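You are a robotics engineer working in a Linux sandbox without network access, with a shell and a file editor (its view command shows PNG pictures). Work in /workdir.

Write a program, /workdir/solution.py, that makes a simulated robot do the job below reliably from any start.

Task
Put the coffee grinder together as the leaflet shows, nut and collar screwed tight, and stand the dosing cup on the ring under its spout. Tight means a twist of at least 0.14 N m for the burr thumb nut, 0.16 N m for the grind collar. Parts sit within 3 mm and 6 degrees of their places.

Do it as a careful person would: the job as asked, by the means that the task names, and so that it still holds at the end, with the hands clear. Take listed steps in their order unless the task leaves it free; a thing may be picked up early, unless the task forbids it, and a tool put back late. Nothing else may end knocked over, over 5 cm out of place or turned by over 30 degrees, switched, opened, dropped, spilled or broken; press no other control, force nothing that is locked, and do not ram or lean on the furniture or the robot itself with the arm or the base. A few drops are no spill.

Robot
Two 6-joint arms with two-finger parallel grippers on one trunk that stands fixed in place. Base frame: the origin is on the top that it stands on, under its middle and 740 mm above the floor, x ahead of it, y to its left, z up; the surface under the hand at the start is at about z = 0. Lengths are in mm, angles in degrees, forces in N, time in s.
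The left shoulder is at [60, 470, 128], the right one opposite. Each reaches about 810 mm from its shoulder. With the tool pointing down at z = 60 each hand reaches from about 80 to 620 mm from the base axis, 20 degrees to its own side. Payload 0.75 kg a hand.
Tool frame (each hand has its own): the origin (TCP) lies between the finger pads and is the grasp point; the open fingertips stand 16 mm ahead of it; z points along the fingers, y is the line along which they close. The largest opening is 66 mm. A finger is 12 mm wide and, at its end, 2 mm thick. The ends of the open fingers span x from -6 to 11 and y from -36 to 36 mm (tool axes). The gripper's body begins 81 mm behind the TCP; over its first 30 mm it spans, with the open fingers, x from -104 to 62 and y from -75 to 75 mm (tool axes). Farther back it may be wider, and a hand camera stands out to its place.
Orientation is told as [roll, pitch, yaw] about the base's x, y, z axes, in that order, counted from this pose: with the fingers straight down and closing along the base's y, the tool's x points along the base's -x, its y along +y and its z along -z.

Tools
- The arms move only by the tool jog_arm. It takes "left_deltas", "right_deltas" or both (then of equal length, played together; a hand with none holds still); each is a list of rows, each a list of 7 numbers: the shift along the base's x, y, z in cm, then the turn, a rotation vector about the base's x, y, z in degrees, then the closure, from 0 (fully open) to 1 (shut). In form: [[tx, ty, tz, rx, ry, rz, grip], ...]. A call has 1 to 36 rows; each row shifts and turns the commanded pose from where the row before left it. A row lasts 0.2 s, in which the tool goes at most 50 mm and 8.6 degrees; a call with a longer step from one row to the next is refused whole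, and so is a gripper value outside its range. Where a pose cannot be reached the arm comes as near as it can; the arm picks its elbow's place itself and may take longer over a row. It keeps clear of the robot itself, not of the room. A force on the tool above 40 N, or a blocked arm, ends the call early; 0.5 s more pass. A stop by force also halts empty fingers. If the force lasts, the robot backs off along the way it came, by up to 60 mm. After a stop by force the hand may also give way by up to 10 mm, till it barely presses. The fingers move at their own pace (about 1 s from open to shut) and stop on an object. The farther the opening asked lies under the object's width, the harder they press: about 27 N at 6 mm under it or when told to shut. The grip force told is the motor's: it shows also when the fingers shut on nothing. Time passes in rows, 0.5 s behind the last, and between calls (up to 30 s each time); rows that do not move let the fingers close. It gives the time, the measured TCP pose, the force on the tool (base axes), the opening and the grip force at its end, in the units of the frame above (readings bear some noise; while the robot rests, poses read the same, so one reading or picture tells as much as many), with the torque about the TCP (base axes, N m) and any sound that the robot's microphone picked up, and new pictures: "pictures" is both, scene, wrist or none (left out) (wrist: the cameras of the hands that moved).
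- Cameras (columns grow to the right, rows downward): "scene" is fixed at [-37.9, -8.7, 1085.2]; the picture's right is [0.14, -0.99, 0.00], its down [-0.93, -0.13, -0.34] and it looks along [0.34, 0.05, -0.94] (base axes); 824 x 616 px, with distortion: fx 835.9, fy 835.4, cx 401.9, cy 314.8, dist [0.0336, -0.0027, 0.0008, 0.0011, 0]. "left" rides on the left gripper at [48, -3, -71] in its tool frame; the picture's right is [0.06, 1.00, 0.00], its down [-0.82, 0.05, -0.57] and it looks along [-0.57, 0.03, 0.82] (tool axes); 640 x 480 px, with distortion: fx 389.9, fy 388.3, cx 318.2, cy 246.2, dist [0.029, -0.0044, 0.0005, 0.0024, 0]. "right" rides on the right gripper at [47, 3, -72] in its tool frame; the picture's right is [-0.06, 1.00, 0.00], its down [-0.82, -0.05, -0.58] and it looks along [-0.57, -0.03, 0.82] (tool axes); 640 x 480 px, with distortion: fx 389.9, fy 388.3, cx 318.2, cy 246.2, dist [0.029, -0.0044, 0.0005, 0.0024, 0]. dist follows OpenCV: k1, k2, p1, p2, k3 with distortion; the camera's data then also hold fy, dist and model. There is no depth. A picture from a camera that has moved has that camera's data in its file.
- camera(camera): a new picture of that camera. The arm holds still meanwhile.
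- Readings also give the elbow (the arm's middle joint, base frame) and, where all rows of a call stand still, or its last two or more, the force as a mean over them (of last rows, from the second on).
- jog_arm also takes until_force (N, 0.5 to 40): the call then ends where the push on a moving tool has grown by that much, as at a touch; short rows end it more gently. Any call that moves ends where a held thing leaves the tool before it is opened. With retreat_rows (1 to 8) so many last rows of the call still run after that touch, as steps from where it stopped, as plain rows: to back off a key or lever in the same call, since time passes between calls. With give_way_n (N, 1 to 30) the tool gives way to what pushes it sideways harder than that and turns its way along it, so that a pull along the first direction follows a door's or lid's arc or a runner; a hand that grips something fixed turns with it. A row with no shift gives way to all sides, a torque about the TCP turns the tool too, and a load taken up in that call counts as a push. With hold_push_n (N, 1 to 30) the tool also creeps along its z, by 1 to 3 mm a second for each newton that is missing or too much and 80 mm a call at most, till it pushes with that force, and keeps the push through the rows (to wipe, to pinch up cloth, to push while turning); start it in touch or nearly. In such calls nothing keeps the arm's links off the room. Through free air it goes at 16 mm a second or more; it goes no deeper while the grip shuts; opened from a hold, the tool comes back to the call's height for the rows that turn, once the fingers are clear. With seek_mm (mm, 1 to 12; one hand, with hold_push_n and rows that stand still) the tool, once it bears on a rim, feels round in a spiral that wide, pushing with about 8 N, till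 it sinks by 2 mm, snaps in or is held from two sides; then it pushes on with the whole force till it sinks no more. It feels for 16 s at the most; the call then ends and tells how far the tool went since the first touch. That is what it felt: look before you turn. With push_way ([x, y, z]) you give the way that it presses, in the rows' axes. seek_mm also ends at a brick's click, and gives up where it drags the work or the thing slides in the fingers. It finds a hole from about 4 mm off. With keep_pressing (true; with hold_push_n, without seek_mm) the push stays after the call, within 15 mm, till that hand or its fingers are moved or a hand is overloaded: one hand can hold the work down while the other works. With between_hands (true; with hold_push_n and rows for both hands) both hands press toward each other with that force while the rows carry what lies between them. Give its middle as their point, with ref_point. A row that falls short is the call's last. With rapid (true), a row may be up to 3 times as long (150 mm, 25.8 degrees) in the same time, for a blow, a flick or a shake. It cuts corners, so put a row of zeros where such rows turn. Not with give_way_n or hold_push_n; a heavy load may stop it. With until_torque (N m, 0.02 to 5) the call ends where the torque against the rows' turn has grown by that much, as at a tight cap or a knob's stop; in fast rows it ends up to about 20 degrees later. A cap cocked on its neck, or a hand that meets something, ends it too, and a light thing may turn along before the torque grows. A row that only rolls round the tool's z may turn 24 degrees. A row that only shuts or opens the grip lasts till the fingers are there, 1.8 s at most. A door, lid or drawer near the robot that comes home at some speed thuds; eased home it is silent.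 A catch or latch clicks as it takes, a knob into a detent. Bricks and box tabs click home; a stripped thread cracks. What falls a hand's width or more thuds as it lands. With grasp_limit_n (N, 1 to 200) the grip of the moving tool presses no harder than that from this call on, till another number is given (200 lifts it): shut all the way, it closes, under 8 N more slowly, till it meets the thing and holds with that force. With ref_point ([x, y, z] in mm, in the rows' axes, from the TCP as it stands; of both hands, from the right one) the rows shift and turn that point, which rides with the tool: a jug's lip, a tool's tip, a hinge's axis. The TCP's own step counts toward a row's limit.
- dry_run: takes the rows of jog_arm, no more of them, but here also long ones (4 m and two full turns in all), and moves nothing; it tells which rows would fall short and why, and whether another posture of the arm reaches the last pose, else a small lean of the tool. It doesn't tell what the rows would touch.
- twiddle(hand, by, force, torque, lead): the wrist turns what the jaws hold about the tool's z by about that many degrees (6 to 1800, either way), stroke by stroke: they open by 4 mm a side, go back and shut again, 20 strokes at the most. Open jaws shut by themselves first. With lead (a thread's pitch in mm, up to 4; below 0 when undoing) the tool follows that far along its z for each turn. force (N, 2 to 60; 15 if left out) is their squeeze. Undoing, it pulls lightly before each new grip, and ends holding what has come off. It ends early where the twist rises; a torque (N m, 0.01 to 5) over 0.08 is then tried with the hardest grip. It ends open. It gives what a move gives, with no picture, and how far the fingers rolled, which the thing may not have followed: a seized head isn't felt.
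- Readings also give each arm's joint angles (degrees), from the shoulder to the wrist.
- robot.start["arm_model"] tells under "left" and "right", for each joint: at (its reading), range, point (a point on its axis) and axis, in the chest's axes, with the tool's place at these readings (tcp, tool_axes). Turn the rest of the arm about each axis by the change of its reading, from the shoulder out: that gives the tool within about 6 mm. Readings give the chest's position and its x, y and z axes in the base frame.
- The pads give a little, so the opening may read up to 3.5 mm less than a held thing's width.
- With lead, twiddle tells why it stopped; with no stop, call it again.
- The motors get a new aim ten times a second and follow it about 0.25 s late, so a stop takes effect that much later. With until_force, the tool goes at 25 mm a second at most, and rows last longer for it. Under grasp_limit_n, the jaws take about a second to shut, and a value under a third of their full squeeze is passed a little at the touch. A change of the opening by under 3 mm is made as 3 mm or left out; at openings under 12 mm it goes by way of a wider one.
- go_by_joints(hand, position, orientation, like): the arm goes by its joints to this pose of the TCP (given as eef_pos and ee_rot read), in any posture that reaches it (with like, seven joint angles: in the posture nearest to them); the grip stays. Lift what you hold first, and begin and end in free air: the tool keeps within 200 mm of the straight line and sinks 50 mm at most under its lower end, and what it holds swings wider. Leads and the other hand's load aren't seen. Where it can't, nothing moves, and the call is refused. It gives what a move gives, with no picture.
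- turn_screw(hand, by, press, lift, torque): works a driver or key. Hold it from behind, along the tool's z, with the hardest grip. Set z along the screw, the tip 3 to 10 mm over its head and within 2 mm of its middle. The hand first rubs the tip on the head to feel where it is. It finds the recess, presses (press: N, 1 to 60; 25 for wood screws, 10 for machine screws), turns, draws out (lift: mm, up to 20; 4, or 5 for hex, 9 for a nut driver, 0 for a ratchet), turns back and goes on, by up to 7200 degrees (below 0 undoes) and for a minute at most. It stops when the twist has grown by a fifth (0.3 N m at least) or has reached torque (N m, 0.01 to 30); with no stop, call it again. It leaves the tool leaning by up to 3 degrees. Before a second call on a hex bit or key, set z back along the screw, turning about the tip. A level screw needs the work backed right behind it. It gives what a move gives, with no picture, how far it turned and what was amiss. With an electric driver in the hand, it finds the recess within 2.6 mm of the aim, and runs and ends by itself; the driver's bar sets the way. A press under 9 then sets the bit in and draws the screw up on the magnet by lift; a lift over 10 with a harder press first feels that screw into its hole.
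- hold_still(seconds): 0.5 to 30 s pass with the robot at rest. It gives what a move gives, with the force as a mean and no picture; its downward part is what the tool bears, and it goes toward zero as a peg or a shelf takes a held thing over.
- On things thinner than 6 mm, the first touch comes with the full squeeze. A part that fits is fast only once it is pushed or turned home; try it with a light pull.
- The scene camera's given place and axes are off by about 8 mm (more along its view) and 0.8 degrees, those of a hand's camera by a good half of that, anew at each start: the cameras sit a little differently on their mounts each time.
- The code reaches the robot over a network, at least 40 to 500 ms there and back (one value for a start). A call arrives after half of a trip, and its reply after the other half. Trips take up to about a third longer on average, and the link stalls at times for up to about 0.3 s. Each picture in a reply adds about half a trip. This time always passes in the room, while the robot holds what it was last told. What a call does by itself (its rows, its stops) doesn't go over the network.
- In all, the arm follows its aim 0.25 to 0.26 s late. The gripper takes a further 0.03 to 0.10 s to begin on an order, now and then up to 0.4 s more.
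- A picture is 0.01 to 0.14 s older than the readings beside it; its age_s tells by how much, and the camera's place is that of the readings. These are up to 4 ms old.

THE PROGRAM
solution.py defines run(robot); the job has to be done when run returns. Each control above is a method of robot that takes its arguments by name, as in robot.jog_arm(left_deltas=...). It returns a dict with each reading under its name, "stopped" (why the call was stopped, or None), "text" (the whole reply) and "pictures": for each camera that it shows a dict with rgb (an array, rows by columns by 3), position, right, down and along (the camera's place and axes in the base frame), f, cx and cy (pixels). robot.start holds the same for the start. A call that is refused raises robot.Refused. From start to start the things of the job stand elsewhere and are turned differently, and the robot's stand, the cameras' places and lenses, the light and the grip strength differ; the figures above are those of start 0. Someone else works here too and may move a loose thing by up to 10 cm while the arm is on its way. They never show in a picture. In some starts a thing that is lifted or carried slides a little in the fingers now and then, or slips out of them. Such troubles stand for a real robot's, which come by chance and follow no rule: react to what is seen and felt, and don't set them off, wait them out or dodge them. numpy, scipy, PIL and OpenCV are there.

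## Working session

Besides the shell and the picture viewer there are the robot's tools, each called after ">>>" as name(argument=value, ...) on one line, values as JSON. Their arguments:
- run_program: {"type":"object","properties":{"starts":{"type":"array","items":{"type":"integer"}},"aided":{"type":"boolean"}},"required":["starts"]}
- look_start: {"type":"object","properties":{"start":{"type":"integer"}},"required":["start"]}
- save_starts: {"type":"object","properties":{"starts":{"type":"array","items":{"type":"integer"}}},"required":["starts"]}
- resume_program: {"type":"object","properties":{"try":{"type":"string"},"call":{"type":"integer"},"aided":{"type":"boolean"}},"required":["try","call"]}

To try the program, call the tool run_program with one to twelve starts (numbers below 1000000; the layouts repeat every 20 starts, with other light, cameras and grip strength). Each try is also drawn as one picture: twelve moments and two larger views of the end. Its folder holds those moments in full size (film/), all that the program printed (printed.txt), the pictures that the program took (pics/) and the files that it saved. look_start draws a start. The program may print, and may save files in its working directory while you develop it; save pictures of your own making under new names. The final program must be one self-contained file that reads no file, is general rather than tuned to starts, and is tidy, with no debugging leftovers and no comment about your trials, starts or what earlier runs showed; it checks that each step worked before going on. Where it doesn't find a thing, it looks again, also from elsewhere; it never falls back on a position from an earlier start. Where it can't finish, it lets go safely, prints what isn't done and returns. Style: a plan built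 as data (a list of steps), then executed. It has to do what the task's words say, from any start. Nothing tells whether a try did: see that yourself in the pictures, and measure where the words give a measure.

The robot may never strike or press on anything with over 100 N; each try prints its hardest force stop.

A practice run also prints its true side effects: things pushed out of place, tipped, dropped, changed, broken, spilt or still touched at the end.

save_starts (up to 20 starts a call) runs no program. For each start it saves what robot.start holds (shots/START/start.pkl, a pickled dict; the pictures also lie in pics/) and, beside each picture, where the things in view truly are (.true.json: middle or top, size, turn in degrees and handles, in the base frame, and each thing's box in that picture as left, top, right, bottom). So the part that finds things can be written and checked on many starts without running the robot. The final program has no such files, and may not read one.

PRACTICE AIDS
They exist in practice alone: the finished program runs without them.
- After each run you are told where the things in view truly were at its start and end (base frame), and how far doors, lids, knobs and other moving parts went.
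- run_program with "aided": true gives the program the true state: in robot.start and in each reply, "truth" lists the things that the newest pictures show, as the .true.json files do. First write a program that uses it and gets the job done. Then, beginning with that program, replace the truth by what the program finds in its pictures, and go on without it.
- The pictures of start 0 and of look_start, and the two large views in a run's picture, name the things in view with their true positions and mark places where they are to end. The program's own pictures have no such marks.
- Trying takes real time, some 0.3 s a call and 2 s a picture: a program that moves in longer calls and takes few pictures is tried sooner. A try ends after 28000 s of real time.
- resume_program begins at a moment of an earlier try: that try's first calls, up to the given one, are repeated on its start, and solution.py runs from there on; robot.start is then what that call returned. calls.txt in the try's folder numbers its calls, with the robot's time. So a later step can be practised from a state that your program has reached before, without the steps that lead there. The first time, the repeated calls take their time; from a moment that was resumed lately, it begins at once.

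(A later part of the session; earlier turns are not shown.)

```bash
cd /workdir; cat src/30_vision.py src/40_world.py
```

```text
# ---------------------------------------------------------------- fitting edge models to pictures

class Picture:
    """A wrist picture with the joint angles of both arms at that time."""
    TONES = np.float32([[.33, .33, .33], [-.5, 1, -.5], [.45, 0, -.45]])
    BINS = 8

    def __init__(self, data, hand, joints):
        self.rgb, self.hand, self.joints = data["rgb"], hand, joints
        self.focal = np.array([data["f"], data["fy"]])
        self.middle = np.array([data["cx"], data["cy"]])
        self.lens = np.array(data["dist"])
        self.free = np.ones(self.rgb.shape[:2], np.uint8)

    @cached_property
    def tone(self):
        """Log brightness, greenness and warmth."""
        return np.log(cv2.GaussianBlur(np.float32(self.rgb), (0, 0), .7) + 30) @ self.TONES.T

    @cached_property
    def texture(self):
        return self.tone[..., 0] - cv2.GaussianBlur(self.tone[..., 0], (0, 0), 3)

    @cached_property
    def ridges(self):
        """How well each pixel bears out an edge, for each direction of the edge's normal."""
        gx, gy = (cv2.Sobel(self.tone, cv2.CV_32F, *order, scale=1 / 8) for order in ((1, 0), (0, 1)))
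        xx, xy, yy = (gx * gx).sum(2), (gx * gy).sum(2), (gy * gy).sum(2)
        maps = []
        for angle in np.arange(self.BINS) * 2 * np.pi / self.BINS:
            aligned = np.maximum((xx - yy) * float(np.cos(angle)) + 2 * xy * float(np.sin(angle)), 0)
            strength = (aligned / (xx + yy + .025 ** 2)) ** 2
            maps.append(np.uint8(255 * cv2.GaussianBlur(strength, (0, 0), 1)) * self.free)
        return np.array(maps)

    @cached_property
    def table_tone(self):
        """The tones that the bare table would have, on a coarse grid."""
        tones = self.tone[4::8, 4::8]
        green = (tones[..., 1] > .06) & (abs(tones[..., 2]) < .1) & (self.free[4::8, 4::8] > 0)
        usual = np.median(tones[green] if green.any() else tones.reshape(-1, 3), axis=0)
        weight = np.float32(np.dstack([green & (abs(tones[..., 0] - usual[0]) < .4)] * 3))
        total, share = (cv2.GaussianBlur(image, (0, 0), 4) for image in (tones * weight, weight))
        return (total + .02 * usual) / (share + .02)

    def coloured(self, colours):
        """The pixels whose tones, counted from the table's, lie within the bounds of one of the colours."""
        tone = self.tone - cv2.resize(self.table_tone, self.free.shape[::-1])
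        return np.max([cv2.inRange(tone, *np.float64(bounds).T.copy()) for bounds in colours], axis=0) & self.free

    def project(self, points):
        depth = np.maximum(points[..., 2], 1.)
        x, y = np.clip(points[..., 0] / depth, -2, 2), np.clip(points[..., 1] / depth, -2, 2)
        r, (k1, k2, p1, p2, _) = x * x + y * y, self.lens
        gain = 1 + k1 * r + k2 * r * r
        return np.stack([x * gain + 2 * p1 * x * y + p2 * (r + 2 * x * x),
                         y * gain + p1 * (r + 2 * y * y) + 2 * p2 * x * y], -1) * self.focal + self.middle

    def rays(self, pixels):
        plain = (np.float64(pixels).reshape(-1, 1, 2) - self.middle) / self.focal
        xy = cv2.undistortPoints(plain, np.eye(3), self.lens).reshape(-1, 2)
        return unit(np.c_[xy, np.ones(len(xy))])

    def read(self, image, pixels):
        i = np.rint(pixels).astype(int)
        return image[i[..., 1].clip(0, image.shape[0] - 1), i[..., 0].clip(0, image.shape[1] - 1)]

    def usable(self, pixels):
        inside = (pixels > 3) & (pixels < np.array(self.free.shape[::-1]) - 4)
        return inside.all(-1) & (self.read(self.free, pixels) > 0)

    def hide(self, mask, points, margin):
        """Blanks the outline of these points, given in the camera's frame."""
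        points = points[points[:, 2] > 5]
        if len(points) > 2:
            hull = cv2.convexHull(np.int32(self.project(points)))
            cv2.fillPoly(mask, [hull], 0)
            cv2.polylines(mask, [hull], True, 0, 2 * margin + 1)

    def offsets(self, pixels, normals, width):
        """How far the nearest edge lies along each normal, and how far it can be trusted."""
        reach = int(2.5 * width + 1.5)
        steps = np.arange(-reach - 2., reach + 3)
        line = pixels[:, None] + steps[:, None] * normals[:, None]
        sideways = normals[:, None, ::-1] * (1, -1)
        profile = sum(cv2.remap(self.tone, np.float32(line + k * sideways), None, cv2.INTER_LINEAR,
                                borderMode=cv2.BORDER_REPLICATE) for k in (-1.5, 0, 1.5)) / 3
        slope = norm(profile[:, 2:] - profile[:, :-2]) / 2
        before, here, after = slope[:, :-2], slope[:, 1:-1], slope[:, 2:]
        peak = (here > before) & (here >= after) & self.usable(line[:, 2:-2])
        place = steps[2:-2] + peak * (before - after) / np.minimum(before - 2 * here + after, -1e-9) / 2
        weight = (peak * here ** 2 / (here ** 2 + .03 ** 2) * np.sqrt(here / .1).clip(0, 1.5)
                  * np.exp(-.5 * (place / width) ** 2))
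        total = weight.sum(1)
        return (weight * place).sum(1) / (total + 1e-12), total / (total + .15)


RAY_STEPS = np.cumsum(np.linspace(.6, 9, 50))


def visible_edges(shape, pose, others):
    """The edges that neither the shape nor the other (shape, pose) pairs hide; poses in the camera's frame."""
    eye = inv(pose)[:3, 3]
    lines = shape.edges(eye)
    for blocker, where in [(shape, pose), *others]:
        start = apply(inv(where) @ pose, lines[:, :3])
        towards = inv(where)[:3, 3] - start
        way, length = unit(towards), norm(towards)
        closest = ((blocker.centre - start) * way).sum(1).clip(0, length)
        near = np.flatnonzero(norm(start + closest[:, None] * way - blocker.centre) < blocker.radius)
        if len(near):
            steps = np.maximum(closest[near] - blocker.radius, 0)[:, None] + RAY_STEPS
            steps = np.minimum(steps, length[near, None])[:, :int(12 + 3.2 * blocker.radius ** .5)]
            gaps = blocker.distance(start[near, None] + steps[..., None] * way[near, None])
            hit = (gaps < np.minimum(.06 * steps * (where is not pose), 2.5) - .25).any(1)
            lines = np.delete(lines, near[hit], axis=0)
    return lines[apply(pose, lines[:, :3])[:, 2] > 20]


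def imaged(picture, pose, lines):
    """The pixels of edges and their normals in the picture."""
    pixels = picture.project(apply(pose, lines[:, :3]))
    along = unit(picture.project(apply(pose, lines[:, :3] + .1 * lines[:, 3:])) - pixels)
    return pixels, along[:, ::-1] * (1, -1)


def pixel_slopes(picture, pose, points, normals):
    """How far points move along the normals in the picture for a twist of their body."""
    seen = apply(pose, points)
    scaled = normals * picture.focal / seen[:, 2:]
    slope = np.c_[scaled, -(scaled * seen[:, :2]).sum(1) / seen[:, 2]] @ pose[:3, :3]
    return np.hstack([slope, np.cross(points, slope)])


@dataclass
class Fit:
    """A pose in the camera's frame; the picture asks for rows @ twist = values."""
    pose: np.ndarray
    rows: np.ndarray
    values: np.ndarray
    support: float
    count: int
    surprise: float

    @property
    def merit(self):
        return self.support - .003 * self.surprise ** 2


def slide(picture, shape, pose, covariance, others):
    """Shifts the outline over the picture, as far as the covariance allows, to where it fits best."""
    lines = visible_edges(shape, pose, others)
    if len(lines) < 12:
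        return 0, pose
    pixels, normals = imaged(picture, pose, lines[::1 + len(lines) // 160])
    slopes = pixel_slopes(picture, pose, np.tile(shape.centre, (2, 1)), np.eye(2))
    doubt = slopes @ covariance @ slopes.T + .25 * np.eye(2)
    span = np.minimum(3.5 * np.sqrt(np.diag(doubt)), 70).astype(int) // 2
    moves = 2 * np.array(list(product(*(range(-s, s + 1) for s in span))))
    bins = np.rint(np.arctan2(normals[:, 1], normals[:, 0]) * picture.BINS / np.pi).astype(int) % picture.BINS
    at = np.rint(pixels).astype(int) + moves[:, None]
    height, width = picture.free.shape
    found = picture.ridges[bins, at[..., 1].clip(0, height - 1), at[..., 0].clip(0, width - 1)]
    usable = picture.usable(at)
    score = (found * usable).sum(1) / 255 / (usable.sum(1) + .15 * len(pixels) + 5)
    score -= .004 * ((moves @ np.linalg.inv(doubt)) * moves).sum(1)
    best = score.argmax()
    return score[best], pose @ exp(covariance @ slopes.T @ np.linalg.solve(doubt, moves[best]))


def refine(picture, shape, pose, expected, covariance, others):
    """Draws the edges of a shape onto those of the picture."""
    prior = np.linalg.inv(covariance)
    for step, width in enumerate((3, 3, 2, 2, 1.4, 1.4, 1, 1, .8, .8, .8, .8)):
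        if step in (0, 4, 8):
            lines = visible_edges(shape, pose, others)
            lines = lines[picture.usable(imaged(picture, pose, lines)[0])]
            if len(lines) < 12:
                return None
        pixels, normals = imaged(picture, pose, lines)
        offsets, trust = picture.offsets(pixels, normals, width)
        slopes = pixel_slopes(picture, pose, lines[:, :3], normals)
        weighted = slopes.T * trust / (.4 ** 2 * (1 + len(lines) / 40))
        information, pull = weighted @ slopes, weighted @ offsets
        departure = log(inv(expected) @ pose)
        twist = np.linalg.solve(information + prior, pull - prior @ departure)
        pose = pose @ exp(twist)
    size, axes = np.linalg.eigh(information)
    root = np.sqrt(np.maximum(size, 1e-9))
    return Fit(pose, (axes * root).T, axes.T @ (pull - information @ twist) / root,
               trust.mean(), len(lines), float(np.sqrt(departure @ prior @ departure)))


def locate(picture, shape, guesses, covariance, others=(), keep=2):
    """The best fit that the guessed poses lead to, or None."""
    slid = sorted(((*slide(picture, shape, guess, covariance, others), guess) for guess in guesses),
                  key=lambda entry: -entry[0])
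    fits = [refine(picture, shape, pose, guess, covariance, others) for _, pose, guess in slid[:keep]]
    return max(filter(None, fits), key=lambda fit: fit.merit, default=None)


class Likeness:
    """How a held part looked in its hand's camera: the fine texture at points of its surface."""
    SLIDES = np.array(list(product(np.arange(-5, 5.1, .8), [0], np.arange(-9, 9.1, .6), range(-24, 25, 3))))
    NUDGES = np.array(list(product((0, -1, 1), repeat=4))) * (1, .5, 1, 4)

    def __init__(self, picture, shape, pose, pivot):
        self.pose, self.pivot = pose, pivot
        outline = picture.project(apply(pose, shape.skin))
        pixels = np.stack(np.meshgrid(*np.linspace(outline.min(0), outline.max(0), 64).T), -1).reshape(-1, 2)
        rays = picture.rays(pixels) @ pose[:3, :3]
        points = np.tile(inv(pose)[:3, 3], (len(rays), 1))
        for _ in range(25):
            points += rays * np.minimum(shape.distance(points), 50)[:, None]
        points = points[(shape.distance(points) < .2) & picture.usable(pixels)]
        self.points = np.random.default_rng(0).permutation(points)
        self.texture = self.sample(picture, np.zeros((1, 4)), None)[0]

    def motions(self, slides):
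        """A slide is a shift in the part's frame and a turn about the line between the pads."""
        T = np.tile(np.eye(4), (len(slides), 1, 1))
        T[:, :3, :3] = Rotation.from_rotvec(slides[:, 3:] * DEG * Y).as_matrix()
        T[:, :3, 3] = slides[:, :3] + self.pivot
        return T @ shift(-self.pivot)

    def sample(self, picture, slides, count):
        poses = self.pose @ self.motions(slides)
        pixels = picture.project(self.points[:count] @ poses[:, :3, :3].swapaxes(1, 2) + poses[:, None, :3, 3])
        return np.tanh(5 * cv2.remap(picture.texture, np.float32(pixels), None, cv2.INTER_LINEAR))

    def merits(self, picture, slides, count=None):
        then = unit(self.texture[:count])
        agreement = [unit(self.sample(picture, some, count)) @ then for some in np.array_split(slides, 1 + len(slides) // 400)]
        return np.concatenate(agreement) - .02 * norm(slides * (1, 3, .5, .3))

    def track(self, picture):
        """The likeliest slide since then, its merit, and the merit of no slide at all."""
        results = []
        for slide in [np.zeros(4), *self.SLIDES[np.argsort(-self.merits(picture, self.SLIDES, 400))[:4]]]:
            for step in (.4, .4, .2, .2, .1):
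                merits = self.merits(picture, slide + step * self.NUDGES)
                slide = slide + step * self.NUDGES[merits.argmax()]
            results.append((slide, merits.max()))
        return *max(results, key=itemgetter(1)), self.merits(picture, np.zeros((1, 4)))[0]


# ---------------------------------------------------------------- the map

SHOVED, SEATED, LOOSE = spread(4, .01, .01, 2), spread(.7, 1, 1, .01), spread(3.5, 4, 5, .01)


class Place:
    """One stay of a thing: its pose in the world, or in the tool frame of the hand that holds it.

    sigma tells how well the pose was known at first, and drift how the thing may stray from it later.
    """

    def __init__(self, shape, pose, sigma, drift=SHOVED, hand=None):
        self.shape, self.pose, self.expected = shape, pose, pose
        self.sigma, self.drift, self.hand, self.likeness = sigma, drift, hand, None


@dataclass(eq=False)
class Thing:
    """A thing with its colours; a part also has the height and width at which it is pinched."""
    name: str
    shape: object
    colours: list
    pinch: float = 0
    width: float = 0
    squeeze: float = 200
    place: Place = None
    last_spot: np.ndarray = None

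    def put(self, pose, sigma, drift=SHOVED, hand=None):
        self.place = Place(self.shape, pose, sigma, drift, hand)
        return self

    def hold(self, hand, pose, shift_sigma, pivot_sigma):
        self.put(pose, np.array([shift_sigma, .25, shift_sigma, .6 * DEG, pivot_sigma * DEG, 1e-4]), None, hand)


def inventory():
    """The things, in the order in which they are sought. A colour bounds brightness, greenness and warmth."""
    red = (-2, 1), (-1, -.24), (.1, 1)
    white = (.15, 1), (-.16, -.05), (-.02, .12)
    pine = (-.2, 1), (-.15, -.02), (.13, .32)
    blue = (-2, 1), (-.3, .05), (-1, -.14)
    black = (-3, -.55), (-.2, -.01), (-.07, .07)
    oak = (-.6, 1), (-.15, -.01), (.17, .4)
    amber = (-1.1, -.25), (-.15, .01), (.08, .32)
    brass = (-1, 1), (.02, .4), (.2, .7)
    steel = (-.9, 1), (-.2, -.05), (-.06, .06)
    dim = (-2, -.22), (-.2, .04), (-.06, .06)
    return [
        Thing("grinder", Grinder(), [red]),
        Thing("leaflet", Leaflet(), [white]),
        Thing("ring burr", RING, [blue], pinch=25.5, width=57.5),
        Thing("collar", COLLAR, [black], pinch=44.5, width=57.5),
        Thing("lid", LID, [oak], pinch=19, width=17.7),
        Thing("spring block", Box([0, 0, 8], [75, 22, 8], 1), [pine]),
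        Thing("hopper", HOPPER, [amber], pinch=56, width=57.5, squeeze=15),
        Thing("cup", CUP, [steel], pinch=42, width=54, squeeze=15),
        Thing("thumb nut", NUT, [brass], pinch=8.5, width=19.9),
        Thing("cone burr", CONE, [steel, dim], pinch=26, width=17.7),
        *(Thing(f"spring {number}", SPRING, [steel], pinch=20, width=9.6) for number in (1, 2, 3)),
    ]


@dataclass
class Sight:
    hand: str
    joints: dict
    place: Place
    pose: np.ndarray
    rows: np.ndarray
    values: np.ndarray


class World:
    """The things and the rigs, adjusted together to everything that the cameras have seen."""
    JITTER = spread(.25, .25, .05, .05)

    def __init__(self):
        self.rigs = {hand: Rig(hand) for hand in SIDE}
        self.things, self.sights = {thing.name: thing for thing in inventory()}, []
        self.slots = {hand: 18 * i + np.arange(18) for i, hand in enumerate(SIDE)}
        self.covariance = np.diag(np.tile(Rig.SIGMA, 2) ** 2)
        self.grinder, self.wall = self.things["grinder"], 640

    def pose(self, place, joints):
        return self.rigs[place.hand].tool(joints[place.hand]) @ place.pose if place.hand else place.pose

    def camera(self, picture):
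        rig = self.rigs[picture.hand]
        return rig.tool(picture.joints[picture.hand]) @ rig.mount

    def predict(self, hand, joints, place):
        """A place's pose in a camera's frame, and its slopes for the errors of both rigs."""
        rig, slopes = self.rigs[hand], np.zeros((6, 36))
        if place.hand == hand:
            seen = inv(rig.mount) @ place.pose
        else:
            pose, (tool, twists) = self.pose(place, joints), rig.twists(joints[hand])
            seen, into = inv(tool @ rig.mount) @ pose, adjoint(inv(pose))
            slopes[:, self.slots[hand][:12]] = -into @ twists
            if place.hand:
                slopes[:, self.slots[place.hand][:12]] = into @ self.rigs[place.hand].twists(joints[place.hand])[1]
        slopes[:, self.slots[hand][12:]] = -adjoint(inv(seen))
        return seen, slopes

    def noise(self, hand, place, seen):
        """What a single picture may differ by from the map, through the readings and the shape's flaws."""
        shape, flaw = place.shape, place.shape.flaw
        sizing = np.r_[shape.centre - inv(seen)[:3, 3], 0, 0, 0] * flaw / shape.widest
        jitter = adjoint(inv(seen)) * self.JITTER * (place.hand != hand)
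        misfit = adjoint(shift(shape.centre)) * spread(flaw / 1.5, flaw * 2, 70 * flaw / shape.radius, .1)
        return np.outer(sizing, sizing) + jitter @ jitter.T + misfit @ misfit.T

    def expect(self, picture, place):
        """Where a place should be in the camera's frame, with the covariance of that."""
        seen, slopes = self.predict(picture.hand, picture.joints, place)
        if place in self.slots:
            index, slopes = np.r_[:36, self.slots[place]], np.hstack([slopes, np.eye(6)])
            doubt = slopes @ self.covariance[np.ix_(index, index)] @ slopes.T
        else:
            doubt = slopes @ self.covariance[:36, :36] @ slopes.T + np.diag(place.sigma ** 2)
        return seen, 2 * doubt + self.noise(picture.hand, place, seen)

    def known(self, *but):
        return [thing for thing in self.things.values() if thing.place and thing not in but]

    def blockers(self, picture, but):
        view = inv(self.camera(picture))
        return [(thing.shape, view @ self.pose(thing.place, picture.joints)) for thing in self.known(but)]

    def record(self, picture, place, fit):
        noise = self.noise(picture.hand, place, fit.pose)
        whiten = np.linalg.inv(np.linalg.cholesky(np.eye(6) + fit.rows @ noise @ fit.rows.T))
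        self.sights.append(Sight(picture.hand, picture.joints, place, fit.pose,
                                 whiten @ fit.rows, whiten @ fit.values))
        if place not in self.slots:
            self.slots[place] = len(self.covariance) + np.arange(6)
            self.covariance = block_diag(self.covariance, np.diag(place.sigma ** 2))

    def adjust(self, rounds=2):
        """Robust Gauss-Newton steps over all rigs and places."""
        places = list(self.slots)[2:]
        weight = np.concatenate([Rig.SIGMA] * 2 + [place.sigma for place in places]) ** -2.
        for _ in range(rounds):
            departure = np.concatenate([rig.errors for rig in self.rigs.values()]
                                       + [log(inv(place.expected) @ place.pose) for place in places])
            normal, pull = np.diag(weight), -weight * departure
            for sight in self.sights:
                seen, slopes = self.predict(sight.hand, sight.joints, sight.place)
                miss = sight.values - sight.rows @ log(inv(sight.pose) @ seen)
                rows, index = sight.rows @ np.hstack([slopes, np.eye(6)]), np.r_[:36, self.slots[sight.place]]
                trust = 1 / np.sqrt(1 + miss @ miss / 9)
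                normal[np.ix_(index, index)] += trust * rows.T @ rows
                pull[index] += trust * rows.T @ miss
            self.covariance = np.linalg.inv(normal)
            step = self.covariance @ pull
            for hand, rig in self.rigs.items():
                rig.correct(rig.errors + step[self.slots[hand]])
            for place in places:
                place.pose = place.pose @ exp(step[self.slots[place]])

    def fit(self, picture, thing, place=None):
        """Fits a thing's edges near where it is expected; None if too little of it shows."""
        seen, covariance = self.expect(picture, place or thing.place)
        return locate(picture, thing.shape, [seen], covariance, self.blockers(picture, thing))

    def sight(self, picture, thing, least=.5):
        """Enters a picture of a thing in the map; returns the fit, or None if there is no good one."""
        fit = self.fit(picture, thing)
        if fit is None or fit.support < least:
            return None
        self.record(picture, thing.place, fit)
        return fit

    def follow(self, picture, thing):
        """Corrects the map by a picture of a thing. True: it shows; False: it is gone; None: no telling."""
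        old = thing.place
        if old.hand == picture.hand:
            return self.follow_load(picture, thing)
        places = [old] if old.drift is None else [old, Place(thing.shape, old.pose, old.drift, old.drift)]
        options = [(fit, place) for place in places if (fit := self.fit(picture, thing, place))]
        note("     follow", picture.hand, thing.name, [(round(f.support, 2), round(f.surprise, 1), f.count) for f, _ in options])
        if not options:
            return None
        fit, place = max(options, key=lambda option: option[0].merit + .05 * (option[1] is old))
        if fit.support < .5:
            return None if fit.support > .36 or fit.count < 25 else False
        thing.place = place
        self.record(picture, place, fit)
        self.adjust(1 + (place is not old))
        note("       moved" if place is not old else "       same", log(inv(places[-1].expected) @ place.pose) / [1, 1, 1, DEG, DEG, DEG])
        return True

    def follow_load(self, picture, part):
        """Follows a part in the camera's own hand, where it looks the same for as long as it does not slide."""
        old = part.place
        if old.likeness:
            slide, merit, unmoved = old.likeness.track(picture)
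            note("     track" if merit < unmoved + .1 and merit > .12 else "     SLID", part.name, slide, merit, unmoved)
            if merit < unmoved + .1 and merit > .12:
                return True
            doubt = .4 * norm(slide * (1, 1, .6, .2)) + 12 * max(.35 - merit, 0)
            part.hold(old.hand, old.pose @ old.likeness.motions(slide[None])[0], .5 + doubt, 1 + 2 * doubt)
        fit = self.sight(picture, part)
        note("     load", fit and (round(fit.support, 2), round(fit.surprise, 1), fit.count))
        self.adjust()
        seen = self.predict(picture.hand, picture.joints, part.place)[0]
        part.place.likeness = Likeness(picture, part.shape, seen, part.pinch * Z)
        return bool(fit) or None
```

```bash
cd /workdir; cat src/50_motion.py src/55_finding.py
```

```text
# ---------------------------------------------------------------- keeping clear

FULL_OPENING, LIFT, BACK = 66, 45, 32
GRIPPER_BODY = np.array([*product((-32, -2, 28), (-75, -50, -25, 0, 25, 50, 75), (-81, -108)),
                         *product((-106, -80, -55), (-23, 0, 23), (-99, -145)),
                         *product((42, 62), (-10, 10), (-72, -102))], float)
CUBE = np.array(list(product((-1, 1), repeat=3)))


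def finger_points(opening):
    fingers = Fingers(opening)
    sections = [fingers.corners(side, depth) for side in (1, -1)
                for depth in (0, 4, 8, 13, 19, 26, 34, 43, 53, 65, 80)]
    return np.vstack(sections + [(corners + np.roll(corners, 1, 0)) / 2 for corners in sections])


def limb_balls(frames):
    """Centres and radii of balls that cover an arm up to its gripper."""
    shoulder, elbow, wrist, tool = (frames[i][..., None, :3, 3] for i in (0, 2, 3, 5))
    share = np.linspace(0, 1, 7)[1:, None]
    centres = [shoulder + (elbow - shoulder) * share, elbow + (wrist - elbow) * share,
               wrist + (tool - wrist) * share[:2]]
    return np.concatenate(centres, -2), np.r_[[55] * 6, [45] * 8]


ARM_FOOT = Turned([(0, 0), (110, 0), (110, 20), (72, 20), (72, 85), (56, 85), (56, 160), (0, 160)], [], [])
PEDESTAL = Turned([(0, 0), (52, 0), (52, 52), (46, 52), (46, 80), (32, 80), (32, 112), (0, 112)], [], [])
FIXTURES = [(PEDESTAL, np.eye(4)), (Box([0, 0, 400], [18, 18, 400], 18), shift(100 * Z) @ turn(Y, -25))]
FIXTURES += [(shape, shift([60, 470 * side, 0])) for side in SIDE.values()
             for shape in (ARM_FOOT, Box([-130, 0, 35], [75, 75, 35], 5))]


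class Room:
    """Distances from one arm, with its load, to all else that is known."""

    def __init__(self, world, hand, joints, opening, ignore=()):
        self.rig, self.wall = world.rigs[hand], world.wall
        things = world.known(*ignore)
        load = [apply(t.place.pose, t.shape.skin) for t in things if t.place.hand == hand]
        self.points = np.vstack([GRIPPER_BODY, finger_points(opening)] + load)
        self.padding = 5. * (np.arange(len(self.points)) < len(GRIPPER_BODY))
        self.solids = FIXTURES + [(t.shape, world.pose(t.place, joints)) for t in things if t.place.hand != hand]
        other = opposite(hand)
        frames = world.rigs[other].frames(joints[other])
        centres, radii = limb_balls(frames)
        self.balls = np.vstack([centres, apply(frames[-1], [(-50, 0, -100), (0, 0, -100), (0, 0, -25)])])
        self.radii = np.r_[radii, 85, 95, 60]

    def distance(self, points):
        """From points to the wall and to the things on the table."""
        gap = self.wall - points[..., 0]
        squares = (points * points).sum(-1)
        for shape, pose in self.solids:
            centre = apply(pose, shape.centre)
            near = squares - 2 * points @ centre + centre @ centre < (shape.radius + 90) ** 2
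            if near.any():
                gap[near] = np.minimum(gap[near], shape.distance(apply(inv(pose), points[near])))
        return gap

    def clearance(self, postures):
        frames = self.rig.frames(np.atleast_2d(postures))
        tool, hand = frames[-1], len(self.points)
        centres, sizes = limb_balls(frames)
        points = self.points @ tool[:, :3, :3].swapaxes(1, 2) + tool[:, None, :3, 3]
        points, radii = np.concatenate([points, centres[:, 3:]], 1), np.r_[self.padding, sizes[3:]]
        gap = np.minimum(points[..., 2], self.distance(points))
        few = np.r_[:len(GRIPPER_BODY):2, len(GRIPPER_BODY):hand:11, hand:len(radii)]
        gap[:, few] = np.minimum(gap[:, few], (norm(points[:, few, None] - self.balls) - self.radii).min(-1))
        upper_arm = norm(points[:, few[few < hand], None] - centres[:, None, :5]).min(-1) - 45
        return np.minimum(np.minimum((gap - radii).min(1), upper_arm.min(1)), 50)

    def passable(self, a, b, margin):
        count = 2 + int(abs(b - a) @ (550, 550, 450, 220, 220, 110) / max(margin, 8))
        return self.clearance(np.linspace(a, b, count)).min() >= margin

    def route(self, start, goal, margin=25):
        """Postures that lead from start to goal, found by growing a tree from each end."""
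        margin = min(margin, self.clearance([start, goal]).min() - 3)
        dice, trees = np.random.default_rng(0), ([[start]], [[goal]])
        raised = np.array([0, -25, -10, 0, 0, 0]) * DEG
        if self.passable(start, goal, margin):
            return [goal]
        for attempt in range(300):
            middle = start + (goal - start) * dice.random() + raised * dice.random()
            via = np.clip(middle + dice.normal(size=6) * min(5 + attempt, 35) * DEG, *JOINT_RANGE)
            if self.clearance(via)[0] < 30:
                continue
            links = []
            for tree in trees:
                nearest = sorted(tree, key=lambda path: len(path) + norm(path[-1] - via))[:3]
                links.append(next((path for path in nearest if self.passable(path[-1], via, margin)), None))
                if links[-1]:
                    tree.append(links[-1] + [via])
            if all(links):
                return links[0][1:] + [via] + links[1][::-1]
        raise Trouble("no free way for the arm")


def opposite(hand):
    return "left" if hand == "right" else "right"


# ---------------------------------------------------------------- moving an arm

RESTING = {hand: np.array([-15 * side, -32, 103, 0, 109, 0]) * DEG for hand, side in SIDE.items()}


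class Arm:
    """One arm. Its joints stick: each comes to rest short of its aim, by an amount that is learnt."""

    def __init__(self, hand, cell):
        self.hand, self.cell, self.rig = hand, cell, cell.world.rigs[hand]
        self.closure, self.snags = 0., []
        self.lag = np.c_[[0, -.15, -.4, 0, 0, 0], [.15, .53, .38, .14, .24, .17]] * DEG
        self.lag_doubt = np.tile(np.diag([.3, .06]) ** 2 * DEG ** 2, (6, 1, 1))
        self.aim, self.anchored = self.lead(self.q, 0), False

    def reading(self, name):
        return self.cell.reply[f"{self.hand}_{name}"]

    @property
    def q(self):
        rotation = Rotation.from_euler("xyz", self.reading("ee_rot"), degrees=True).as_matrix()
        return posture(frame(rotation * (-1, 1, -1), self.reading("eef_pos") - self.rig.shoulder))

    @property
    def tool(self):
        return self.rig.tool(self.q)

    @property
    def opening(self):
        return self.reading("width")

    @property
    def other(self):
        return self.cell.arms[opposite(self.hand)]

    @property
    def load(self):
        return next((thing for thing in self.cell.world.known() if thing.place.hand == self.hand), None)

    def grips(self, part):
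        return -4 < self.opening - part.width < 2

    def joints(self, pose):
        q = self.rig.joints(pose)
        if not np.isfinite(q).all():
            raise Trouble(f"the {self.hand} arm cannot reach that far")
        return q

    def rows(self, aims, pace):
        """Rows of jog_arm through these aims, and the aim after each."""
        rows, after, last = [], [], self.aim
        for aim in aims:
            count = 1
            while True:
                steps = np.linspace(last, aim, count + 1)
                poses = chain(steps)[-1]
                shifts = np.diff(poses[:, :3, 3], axis=0)
                turns = Rotation.from_matrix(poses[1:, :3, :3] @ poses[:-1, :3, :3].swapaxes(1, 2)).as_rotvec() / DEG
                excess = max(norm(shifts).max() / pace, norm(turns).max() / 8.4)
                if excess <= 1:
                    break
                count = max(count + 1, int(count * excess))
            rows += np.c_[shifts / 10, turns, np.full(count, self.closure)].tolist()
            after += list(steps[1:])
            last = aim
        return rows, after

    def play(self, aims, pace=45, **options):
        """Moves the aim through these postures; returns why the robot stopped early, or None."""
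        rows, after = self.rows(aims, pace)
        for first in range(0, len(rows), 36):
            reply = self.cell.call("jog_arm", **{self.hand + "_deltas": rows[first:first + 36]}, **options)
            self.aim = after[first:first + 36][-1]
            if reply["stopped"] or "out of reach" in reply["text"]:
                note("  STOP", self.hand, reply["stopped"], [l for l in reply["text"].split("\n") if not l.startswith(("left_", "right_", "chest", "t:"))])
                self.aim, self.anchored = self.q, False
                return reply["stopped"] or "out of reach"
        return None

    def anchor(self):
        """Commands the aim outright, so that the rows count from a known pose."""
        if self.anchored:
            return
        pose = chain(self.aim)[-1]
        orientation = Rotation.from_matrix(pose[:3, :3] * (-1, 1, -1)).as_euler("xyz", degrees=True)
        like = self.aim / DEG * np.where([1, 0, 0, 1, 0, 1], -SIDE[self.hand], 1)
        with suppress(Trouble):
            self.cell.call("go_by_joints", hand=self.hand, position=(pose[:3, 3] + self.rig.shoulder).tolist(),
                           orientation=orientation.tolist(), like=np.insert(like, 2, 0).tolist())
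            self.anchored = True

    def lag_at(self, q):
        """Each joint's sag and its slack to either side; the shoulder's grow with the arm's weight on it."""
        lag = self.lag.copy()
        lag[1] += (6.7 * np.sin(q[1] + .2) + 4 * np.sin(q[1] + q[2])) * np.array([-.15, .07]) * DEG
        return lag

    def lead(self, q, heading):
        """The aim at which the joints come to rest at q when they move this way."""
        sag, slack = self.lag_at(q).T
        return q + sag + slack * np.sign(heading)

    def learn(self, before, travelled):
        q = self.q
        for joint, (moved, miss) in enumerate(zip(q - before, self.aim - self.lead(q, q - before))):
            doubt = self.lag_doubt[joint]
            doubt[0, 0] += (.005 * travelled) ** 2 + (.07 * DEG) ** 2
            if abs(moved) > .5 * DEG:
                way = np.array([1, np.sign(moved)])
                gain = doubt @ way / (way @ doubt @ way + (.2 * DEG) ** 2)
                self.lag[joint] += gain * miss
                doubt -= np.outer(gain, way @ doubt)
        off, slack = self.aim - self.lead(q, 0), self.lag_at(q)[:, 1] + .1 * DEG
        self.lag[:, 0] += off - np.clip(off, -slack, slack)

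    def push(self, path, pace=4):
        """Aims along these postures; the soft joints give way to whatever the hand meets."""
        headings = np.diff([self.q, *path], axis=0)
        aims = [self.lead(q, heading * (abs(heading) > .06 * DEG)) for q, heading in zip(path, headings)]
        stopped = self.play(aims + aims[-1:], pace)
        if stopped:
            self.snags.append(path[-1])
            raise Trouble(f"the {self.hand} arm stopped: {stopped}")

    def move(self, path, pace=45):
        """Moves through free air along these postures."""
        before = [self.q, *path]
        self.push(path, pace)
        if self.anchored:
            self.learn(before[-2], abs(path[-1] - before[0]).max())

    def line(self, pose):
        """Postures that take the tool straight to a pose."""
        start = self.tool
        way = log(inv(start) @ pose)
        count = 1 + int(norm(way[:3]) / 20 + norm(way[3:]) / (10 * DEG))
        return [self.joints(start @ exp(way * share)) for share in np.linspace(0, 1, count + 1)[1:]]

    def glide(self, pose, pace=8):
        self.move(self.line(pose), pace)

    def settle(self, pose, point, across=.5, along=1.2, tries=12):
        """Corrects the pose until a point of the tool frame is where it should be."""
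        self.anchor()
        goal = apply(pose, point)
        for attempt in range(tries):
            tool = self.tool
            miss = apply(tool, point) - goal
            level = abs(miss[2]) < along * (1 + attempt / 8)
            aligned = norm(log(inv(tool) @ pose)[3:]) < (1 + attempt / 4) * DEG
            if level and aligned and norm(miss[:2]) < across * (1 + attempt / 12):
                break
            wanted = frame((tool if aligned else pose)[:3, :3], 0)
            self.move([self.joints(shift(goal + level * miss[2] * Z - apply(wanted, point)) @ wanted)], pace=10)
        note("   settle", attempt, apply(self.tool, point) - goal)
        if norm(apply(self.tool, point) - goal) > 2 + 2 * along:
            self.snags.append(self.q)
            raise Trouble(f"the {self.hand} hand does not get to the spot")

    def room(self):
        return Room(self.cell.world, self.hand, self.cell.joints, self.opening)

    def withdraw(self):
        """Backs the hand out of a tight spot, the way along which it gains the most room."""
        for _ in range(3):
            room, tool = self.room(), self.tool
            best, goal = room.clearance(self.q)[0], None
            if best >= 20:
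                return
            sideways = [turn(Z, yaw)[:3, 0] for yaw in range(0, 360, 45)]
            for way in [Z, -tool[:3, 2], *(unit(Z + side) for side in sideways), *sideways]:
                path = self.rig.joints(np.array([shift(way * step) @ tool for step in (2, 5, 9, 14, 21, 30)]))
                if comfort(path).min() > -5:
                    gaps = room.clearance(path)
                    if (merit := gaps.min() + .1 * (gaps[-1] - gaps.min()) + way[2]) > best:
                        best, goal = merit, shift(30 * way) @ tool
            if goal is None:
                return
            self.glide(goal)

    def travel(self, goal):
        self.withdraw()
        self.anchor()
        self.move(self.room().route(self.q, goal))

    def approach(self, pose):
        """Brings the hand to just behind a pose, the last stretch along its fingers."""
        near = pose @ shift(-BACK * Z)
        farther = [q for back in (28, 14) if comfort(q := self.rig.joints(near @ shift(-back * Z))) >= 0]
        self.travel(farther[0] if farther else self.joints(near))
        self.glide(near)

    def rise(self, height):
        self.glide(shift(height * Z) @ self.tool, 10)

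    def rest(self):
        if abs(self.q - RESTING[self.hand]).max() > 3 * DEG:
            self.travel(RESTING[self.hand])

    def set_opening(self, opening, **options):
        closure = float(np.clip(1 - opening / FULL_OPENING, 0, 1))
        if closure != self.closure or options:
            self.closure = closure
            self.play([self.aim] * 2, **options)


class Cell:
    """The robot with its latest readings, and what is known of the things around it."""

    def __init__(self, robot):
        self.robot, self.reply, self.world = robot, robot.start, World()
        self.arms = {hand: Arm(hand, self) for hand in SIDE}

    def call(self, tool, **arguments):
        try:
            self.reply = {**self.reply, "stopped": None, **getattr(self.robot, tool)(**arguments)}
        except self.robot.Refused as refusal:
            note("  REFUSED", tool, refusal)
            raise Trouble(f"{tool} was refused: {refusal}") from refusal
        return self.reply

    @property
    def joints(self):
        return {hand: arm.q for hand, arm in self.arms.items()}

    def snapshot(self, arm):
        arm.play([arm.aim], pictures="wrist")
        return Picture(self.reply["pictures"][arm.hand], arm.hand, self.joints)

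    def picture(self, arm):
        """A new picture from an arm's camera, with the robot's own parts left out."""
        picture = self.snapshot(arm)
        view = inv(self.world.camera(picture))
        for each in self.arms.values():
            for hull in Fingers(each.opening).hulls():
                picture.hide(picture.free, apply(view @ each.tool, hull), 4)
            for centre in limb_balls(each.rig.frames(each.q))[0][:9 if each is arm else None]:
                picture.hide(picture.free, apply(view, centre + 32 * CUBE), 4)
        picture.hide(picture.free, apply(view @ arm.other.tool, GRIPPER_BODY), 4)
        return picture

    def look(self, arm, *things):
        """Takes a picture and corrects the map by it; tells for each thing whether it shows."""
        picture = self.picture(arm)
        return [self.world.follow(picture, thing) for thing in things]


# ---------------------------------------------------------------- finding things

SEARCH_AREA = (-70, 740), (-600, 600)
TABLE = (-.6, .4), (-.05, .05), (-.06, .06)
HIDDEN, OTHER, BARE, HIT = range(4)


def resting(shape, rest):
    """The pose of a shape that lies in this attitude on the table, with its middle over the origin."""
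    skin = apply(rest, shape.skin)
    return shift(-np.r_[skin[:, :2].mean(0), min(skin[:, 2].min(), 0)]) @ rest


class Search:
    """Looks over the table for the silhouette of a shape in a thing's colour, in several pictures at once."""

    def __init__(self, world, pictures, thing, shape):
        self.shape, self.views = shape, []
        self.middle = shape.skin.mean(0)
        scales = np.linspace(.55, 1.45, 97)[np.random.default_rng(0).permutation(97)]
        self.probes = self.middle + scales[:, None] * (np.resize(shape.skin, (97, 3)) - self.middle)
        self.inner = scales < 1
        self.solids = FIXTURES + [(t.shape, t.place.pose) for t in world.known(thing) if not t.place.hand]
        for picture in pictures:
            view, shown = inv(world.camera(picture)), picture.free.copy()
            for other, pose in world.blockers(picture, thing) + [(s, view @ pose) for s, pose in FIXTURES]:
                picture.hide(shown, apply(pose, other.skin), 1)
            shown[[0, -1]] = shown[:, [0, -1]] = 0
            marks = np.where(picture.coloured(thing.colours), HIT, np.where(picture.coloured([TABLE]), BARE, OTHER))
            self.views.append((picture, view, np.uint8(marks * shown)))

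    def read(self, points, widen=0):
        """What each picture shows at the points."""
        for picture, view, marks in self.views:
            seen = apply(view, points)
            marks = cv2.dilate(marks, np.ones((widen, widen))) * (marks > 0) if widen else marks
            yield picture.read(marks, picture.project(seen)) * (seen[..., 2] > 60)

    def contrast(self, poses):
        """How much more of the colour lies inside the silhouette than around it, where the table should show."""
        points = np.float32(self.probes @ poses[:, :3, :3].swapaxes(1, 2) + poses[:, None, :3, 3])
        worth = np.where(self.inner[:, None], (0, 0, 0, 1), (0, -.4, 0, -1))
        total, seen = np.zeros((2,) + points.shape[:2])
        for marks in self.read(points):
            total, seen = total + worth[range(len(worth)), marks], seen + (marks != HIDDEN)
        return sum(total[:, part].sum(1) / (seen[:, part].sum(1) + 40) for part in (self.inner, ~self.inner))

    def polish(self, pose, step):
        for share in (.6, .6, .3, .3, .15):
            pivot = shift(apply(pose, self.middle))
            poses = np.array([shift((x * step, y * step, 0)) @ pivot @ turn(Z, yaw * 12) @ inv(pivot) @ pose
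                              for x, y, yaw in product((0, -share, share), repeat=3)])
            scores = self.contrast(poses)
            pose = poses[scores.argmax()]
        return scores.max(), pose

    def best(self, rests, count):
        """The likeliest poses, each with its contrast."""
        step = .9 * self.shape.radius ** .5
        rests = np.array([resting(self.shape, rest) for rest in rests])
        height = np.mean([apply(rest, self.middle)[2] for rest in rests])
        spots = np.stack(np.meshgrid(*(np.arange(*span, step) for span in SEARCH_AREA), [height]), -1).reshape(-1, 3)
        marks = np.array(list(self.read(np.float32(spots), widen=int(2 * step))))
        spots = spots[(marks == HIT).sum(0) > .4 * (marks != HIDDEN).sum(0) + .3]
        for shape, pose in self.solids:
            spots = spots[shape.distance(apply(inv(pose), spots)) > 0]
        if not len(spots):
            return []
        poses = np.tile(rests, (len(spots), 1, 1, 1))
        poses[..., :2, 3] += spots[:, None, :2]
        scores = np.max([self.contrast(poses[:, k]) for k in range(0, len(rests), 1 + len(rests) // 3)], axis=0)
        poses = poses[np.argsort(-scores)[:150]].reshape(-1, 4, 4)
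        scores, found = self.contrast(poses), []
        while len(found) < count and scores.max() > .05:
            pose = poses[scores.argmax()]
            found.append(self.polish(pose, step))
            near = norm(poses[:, :2, 3] - pose[:2, 3]) < 1.5 * self.shape.radius
            scores[near & (abs(poses[:, 2, 2] - pose[2, 2]) < .3)] = 0
        return sorted(found, key=lambda entry: -entry[0])


def showing(world, pictures, thing, place):
    """The pictures in which enough of a thing would show, those with the most first."""
    counts = []
    for picture in pictures:
        seen = world.predict(picture.hand, picture.joints, place)[0]
        pixels = picture.project(apply(seen, thing.shape.skin))
        counts.append(picture.usable(pixels).mean() * (apply(seen, thing.shape.centre)[2] > 60))
    return [pictures[i] for i in np.argsort(counts)[::-1] if counts[i] > .3]


def sight_in_all(world, pictures, thing):
    for picture in showing(world, pictures, thing, thing.place):
        if world.sight(picture, thing, least=.6) and thing.name == "grinder":
            world.adjust()
    world.adjust()


def find_grinder(world, pictures):
    grinder, body = world.grinder, Grinder.body
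    for _, pose in Search(world, pictures, grinder, body).best(body.rests[:6], 1):
        poses = [shift(apply(pose, body.centre) * (1, 1, 0)) @ turn(Z, yaw) @ shift(-body.centre * (1, 1, 0))
                 for yaw in range(0, 360, 10)]
        places = [Place(grinder.shape, pose, spread(20, .2, .2, 8)) for pose in poses]
        for picture in showing(world, pictures, grinder, places[0]):
            guesses = [world.expect(picture, place)[0] for place in places]
            fit = locate(picture, grinder.shape, guesses, world.expect(picture, places[0])[1], keep=10)
            if fit and fit.support > .68 and fit.count > 150:
                pose = world.camera(picture) @ fit.pose
                grinder.put(shift(pose[:3, 3] * (1, 1, 0)) @ turn(Z, bearing(pose[:3, 0])), spread(40, .2, .2, 10))
                world.record(picture, grinder.place, fit)
                world.adjust(3)
                sight_in_all(world, [other for other in pictures if other is not picture], grinder)
                return True
    return False


def find_wall(world, pictures):
    """The wall stands where the table ends."""
    depths = np.arange(560, 900, 5)
    spots = np.stack(np.meshgrid(np.arange(-400, 401, 20), depths, [0]), -1)[:, :, 0, [1, 0, 2]]
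    marks = np.array(list(Search(world, pictures, world.grinder, Grinder.body).read(spots)))
    lead = np.cumsum((marks == BARE).sum((0, 2)) - (marks == OTHER).sum((0, 2)))
    world.wall = depths[lead.argmax()]


def at_rest(thing, pose):
    if not thing.width:
        return Place(thing.shape, pose, np.array([8, 8, 4, 1 * DEG, 1 * DEG, 3 * DEG]))
    if abs(pose[2, 2]) > .99:
        return Place(thing.shape, pose, spread(4, .2, .2, .01))
    return Place(thing.shape, pose, spread(3, 3, 6, .01), LOOSE)


def find(world, pictures, thing, fallen=False):
    """Seeks a thing on the table and enters it in the map; returns whether it is there."""
    thing.place = None
    if thing.name == "grinder":
        return find_grinder(world, pictures)
    rests = thing.shape.rests[:None if fallen or not thing.width else 1]
    found, verdicts = Search(world, pictures, thing, thing.shape).best(rests, 5), []
    for contrast, pose in found:
        place = at_rest(thing, pose)
        fits = list(filter(None, (world.fit(picture, thing, place)
                                  for picture in showing(world, pictures, thing, place)[:5])))
        support = sum(fit.support * fit.count for fit in fits) / (sum(fit.count for fit in fits) + 15)
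        note("    ", thing.name, contrast, pose[:3, 3], support, np.array([f.support for f in fits]))
        if support > .5 or not thing.width and contrast > .25:
            verdicts.append((support + contrast, place))
    if verdicts:
        thing.place = max(verdicts, key=lambda verdict: verdict[0])[1]
        sight_in_all(world, pictures, thing)
    return bool(verdicts)
```

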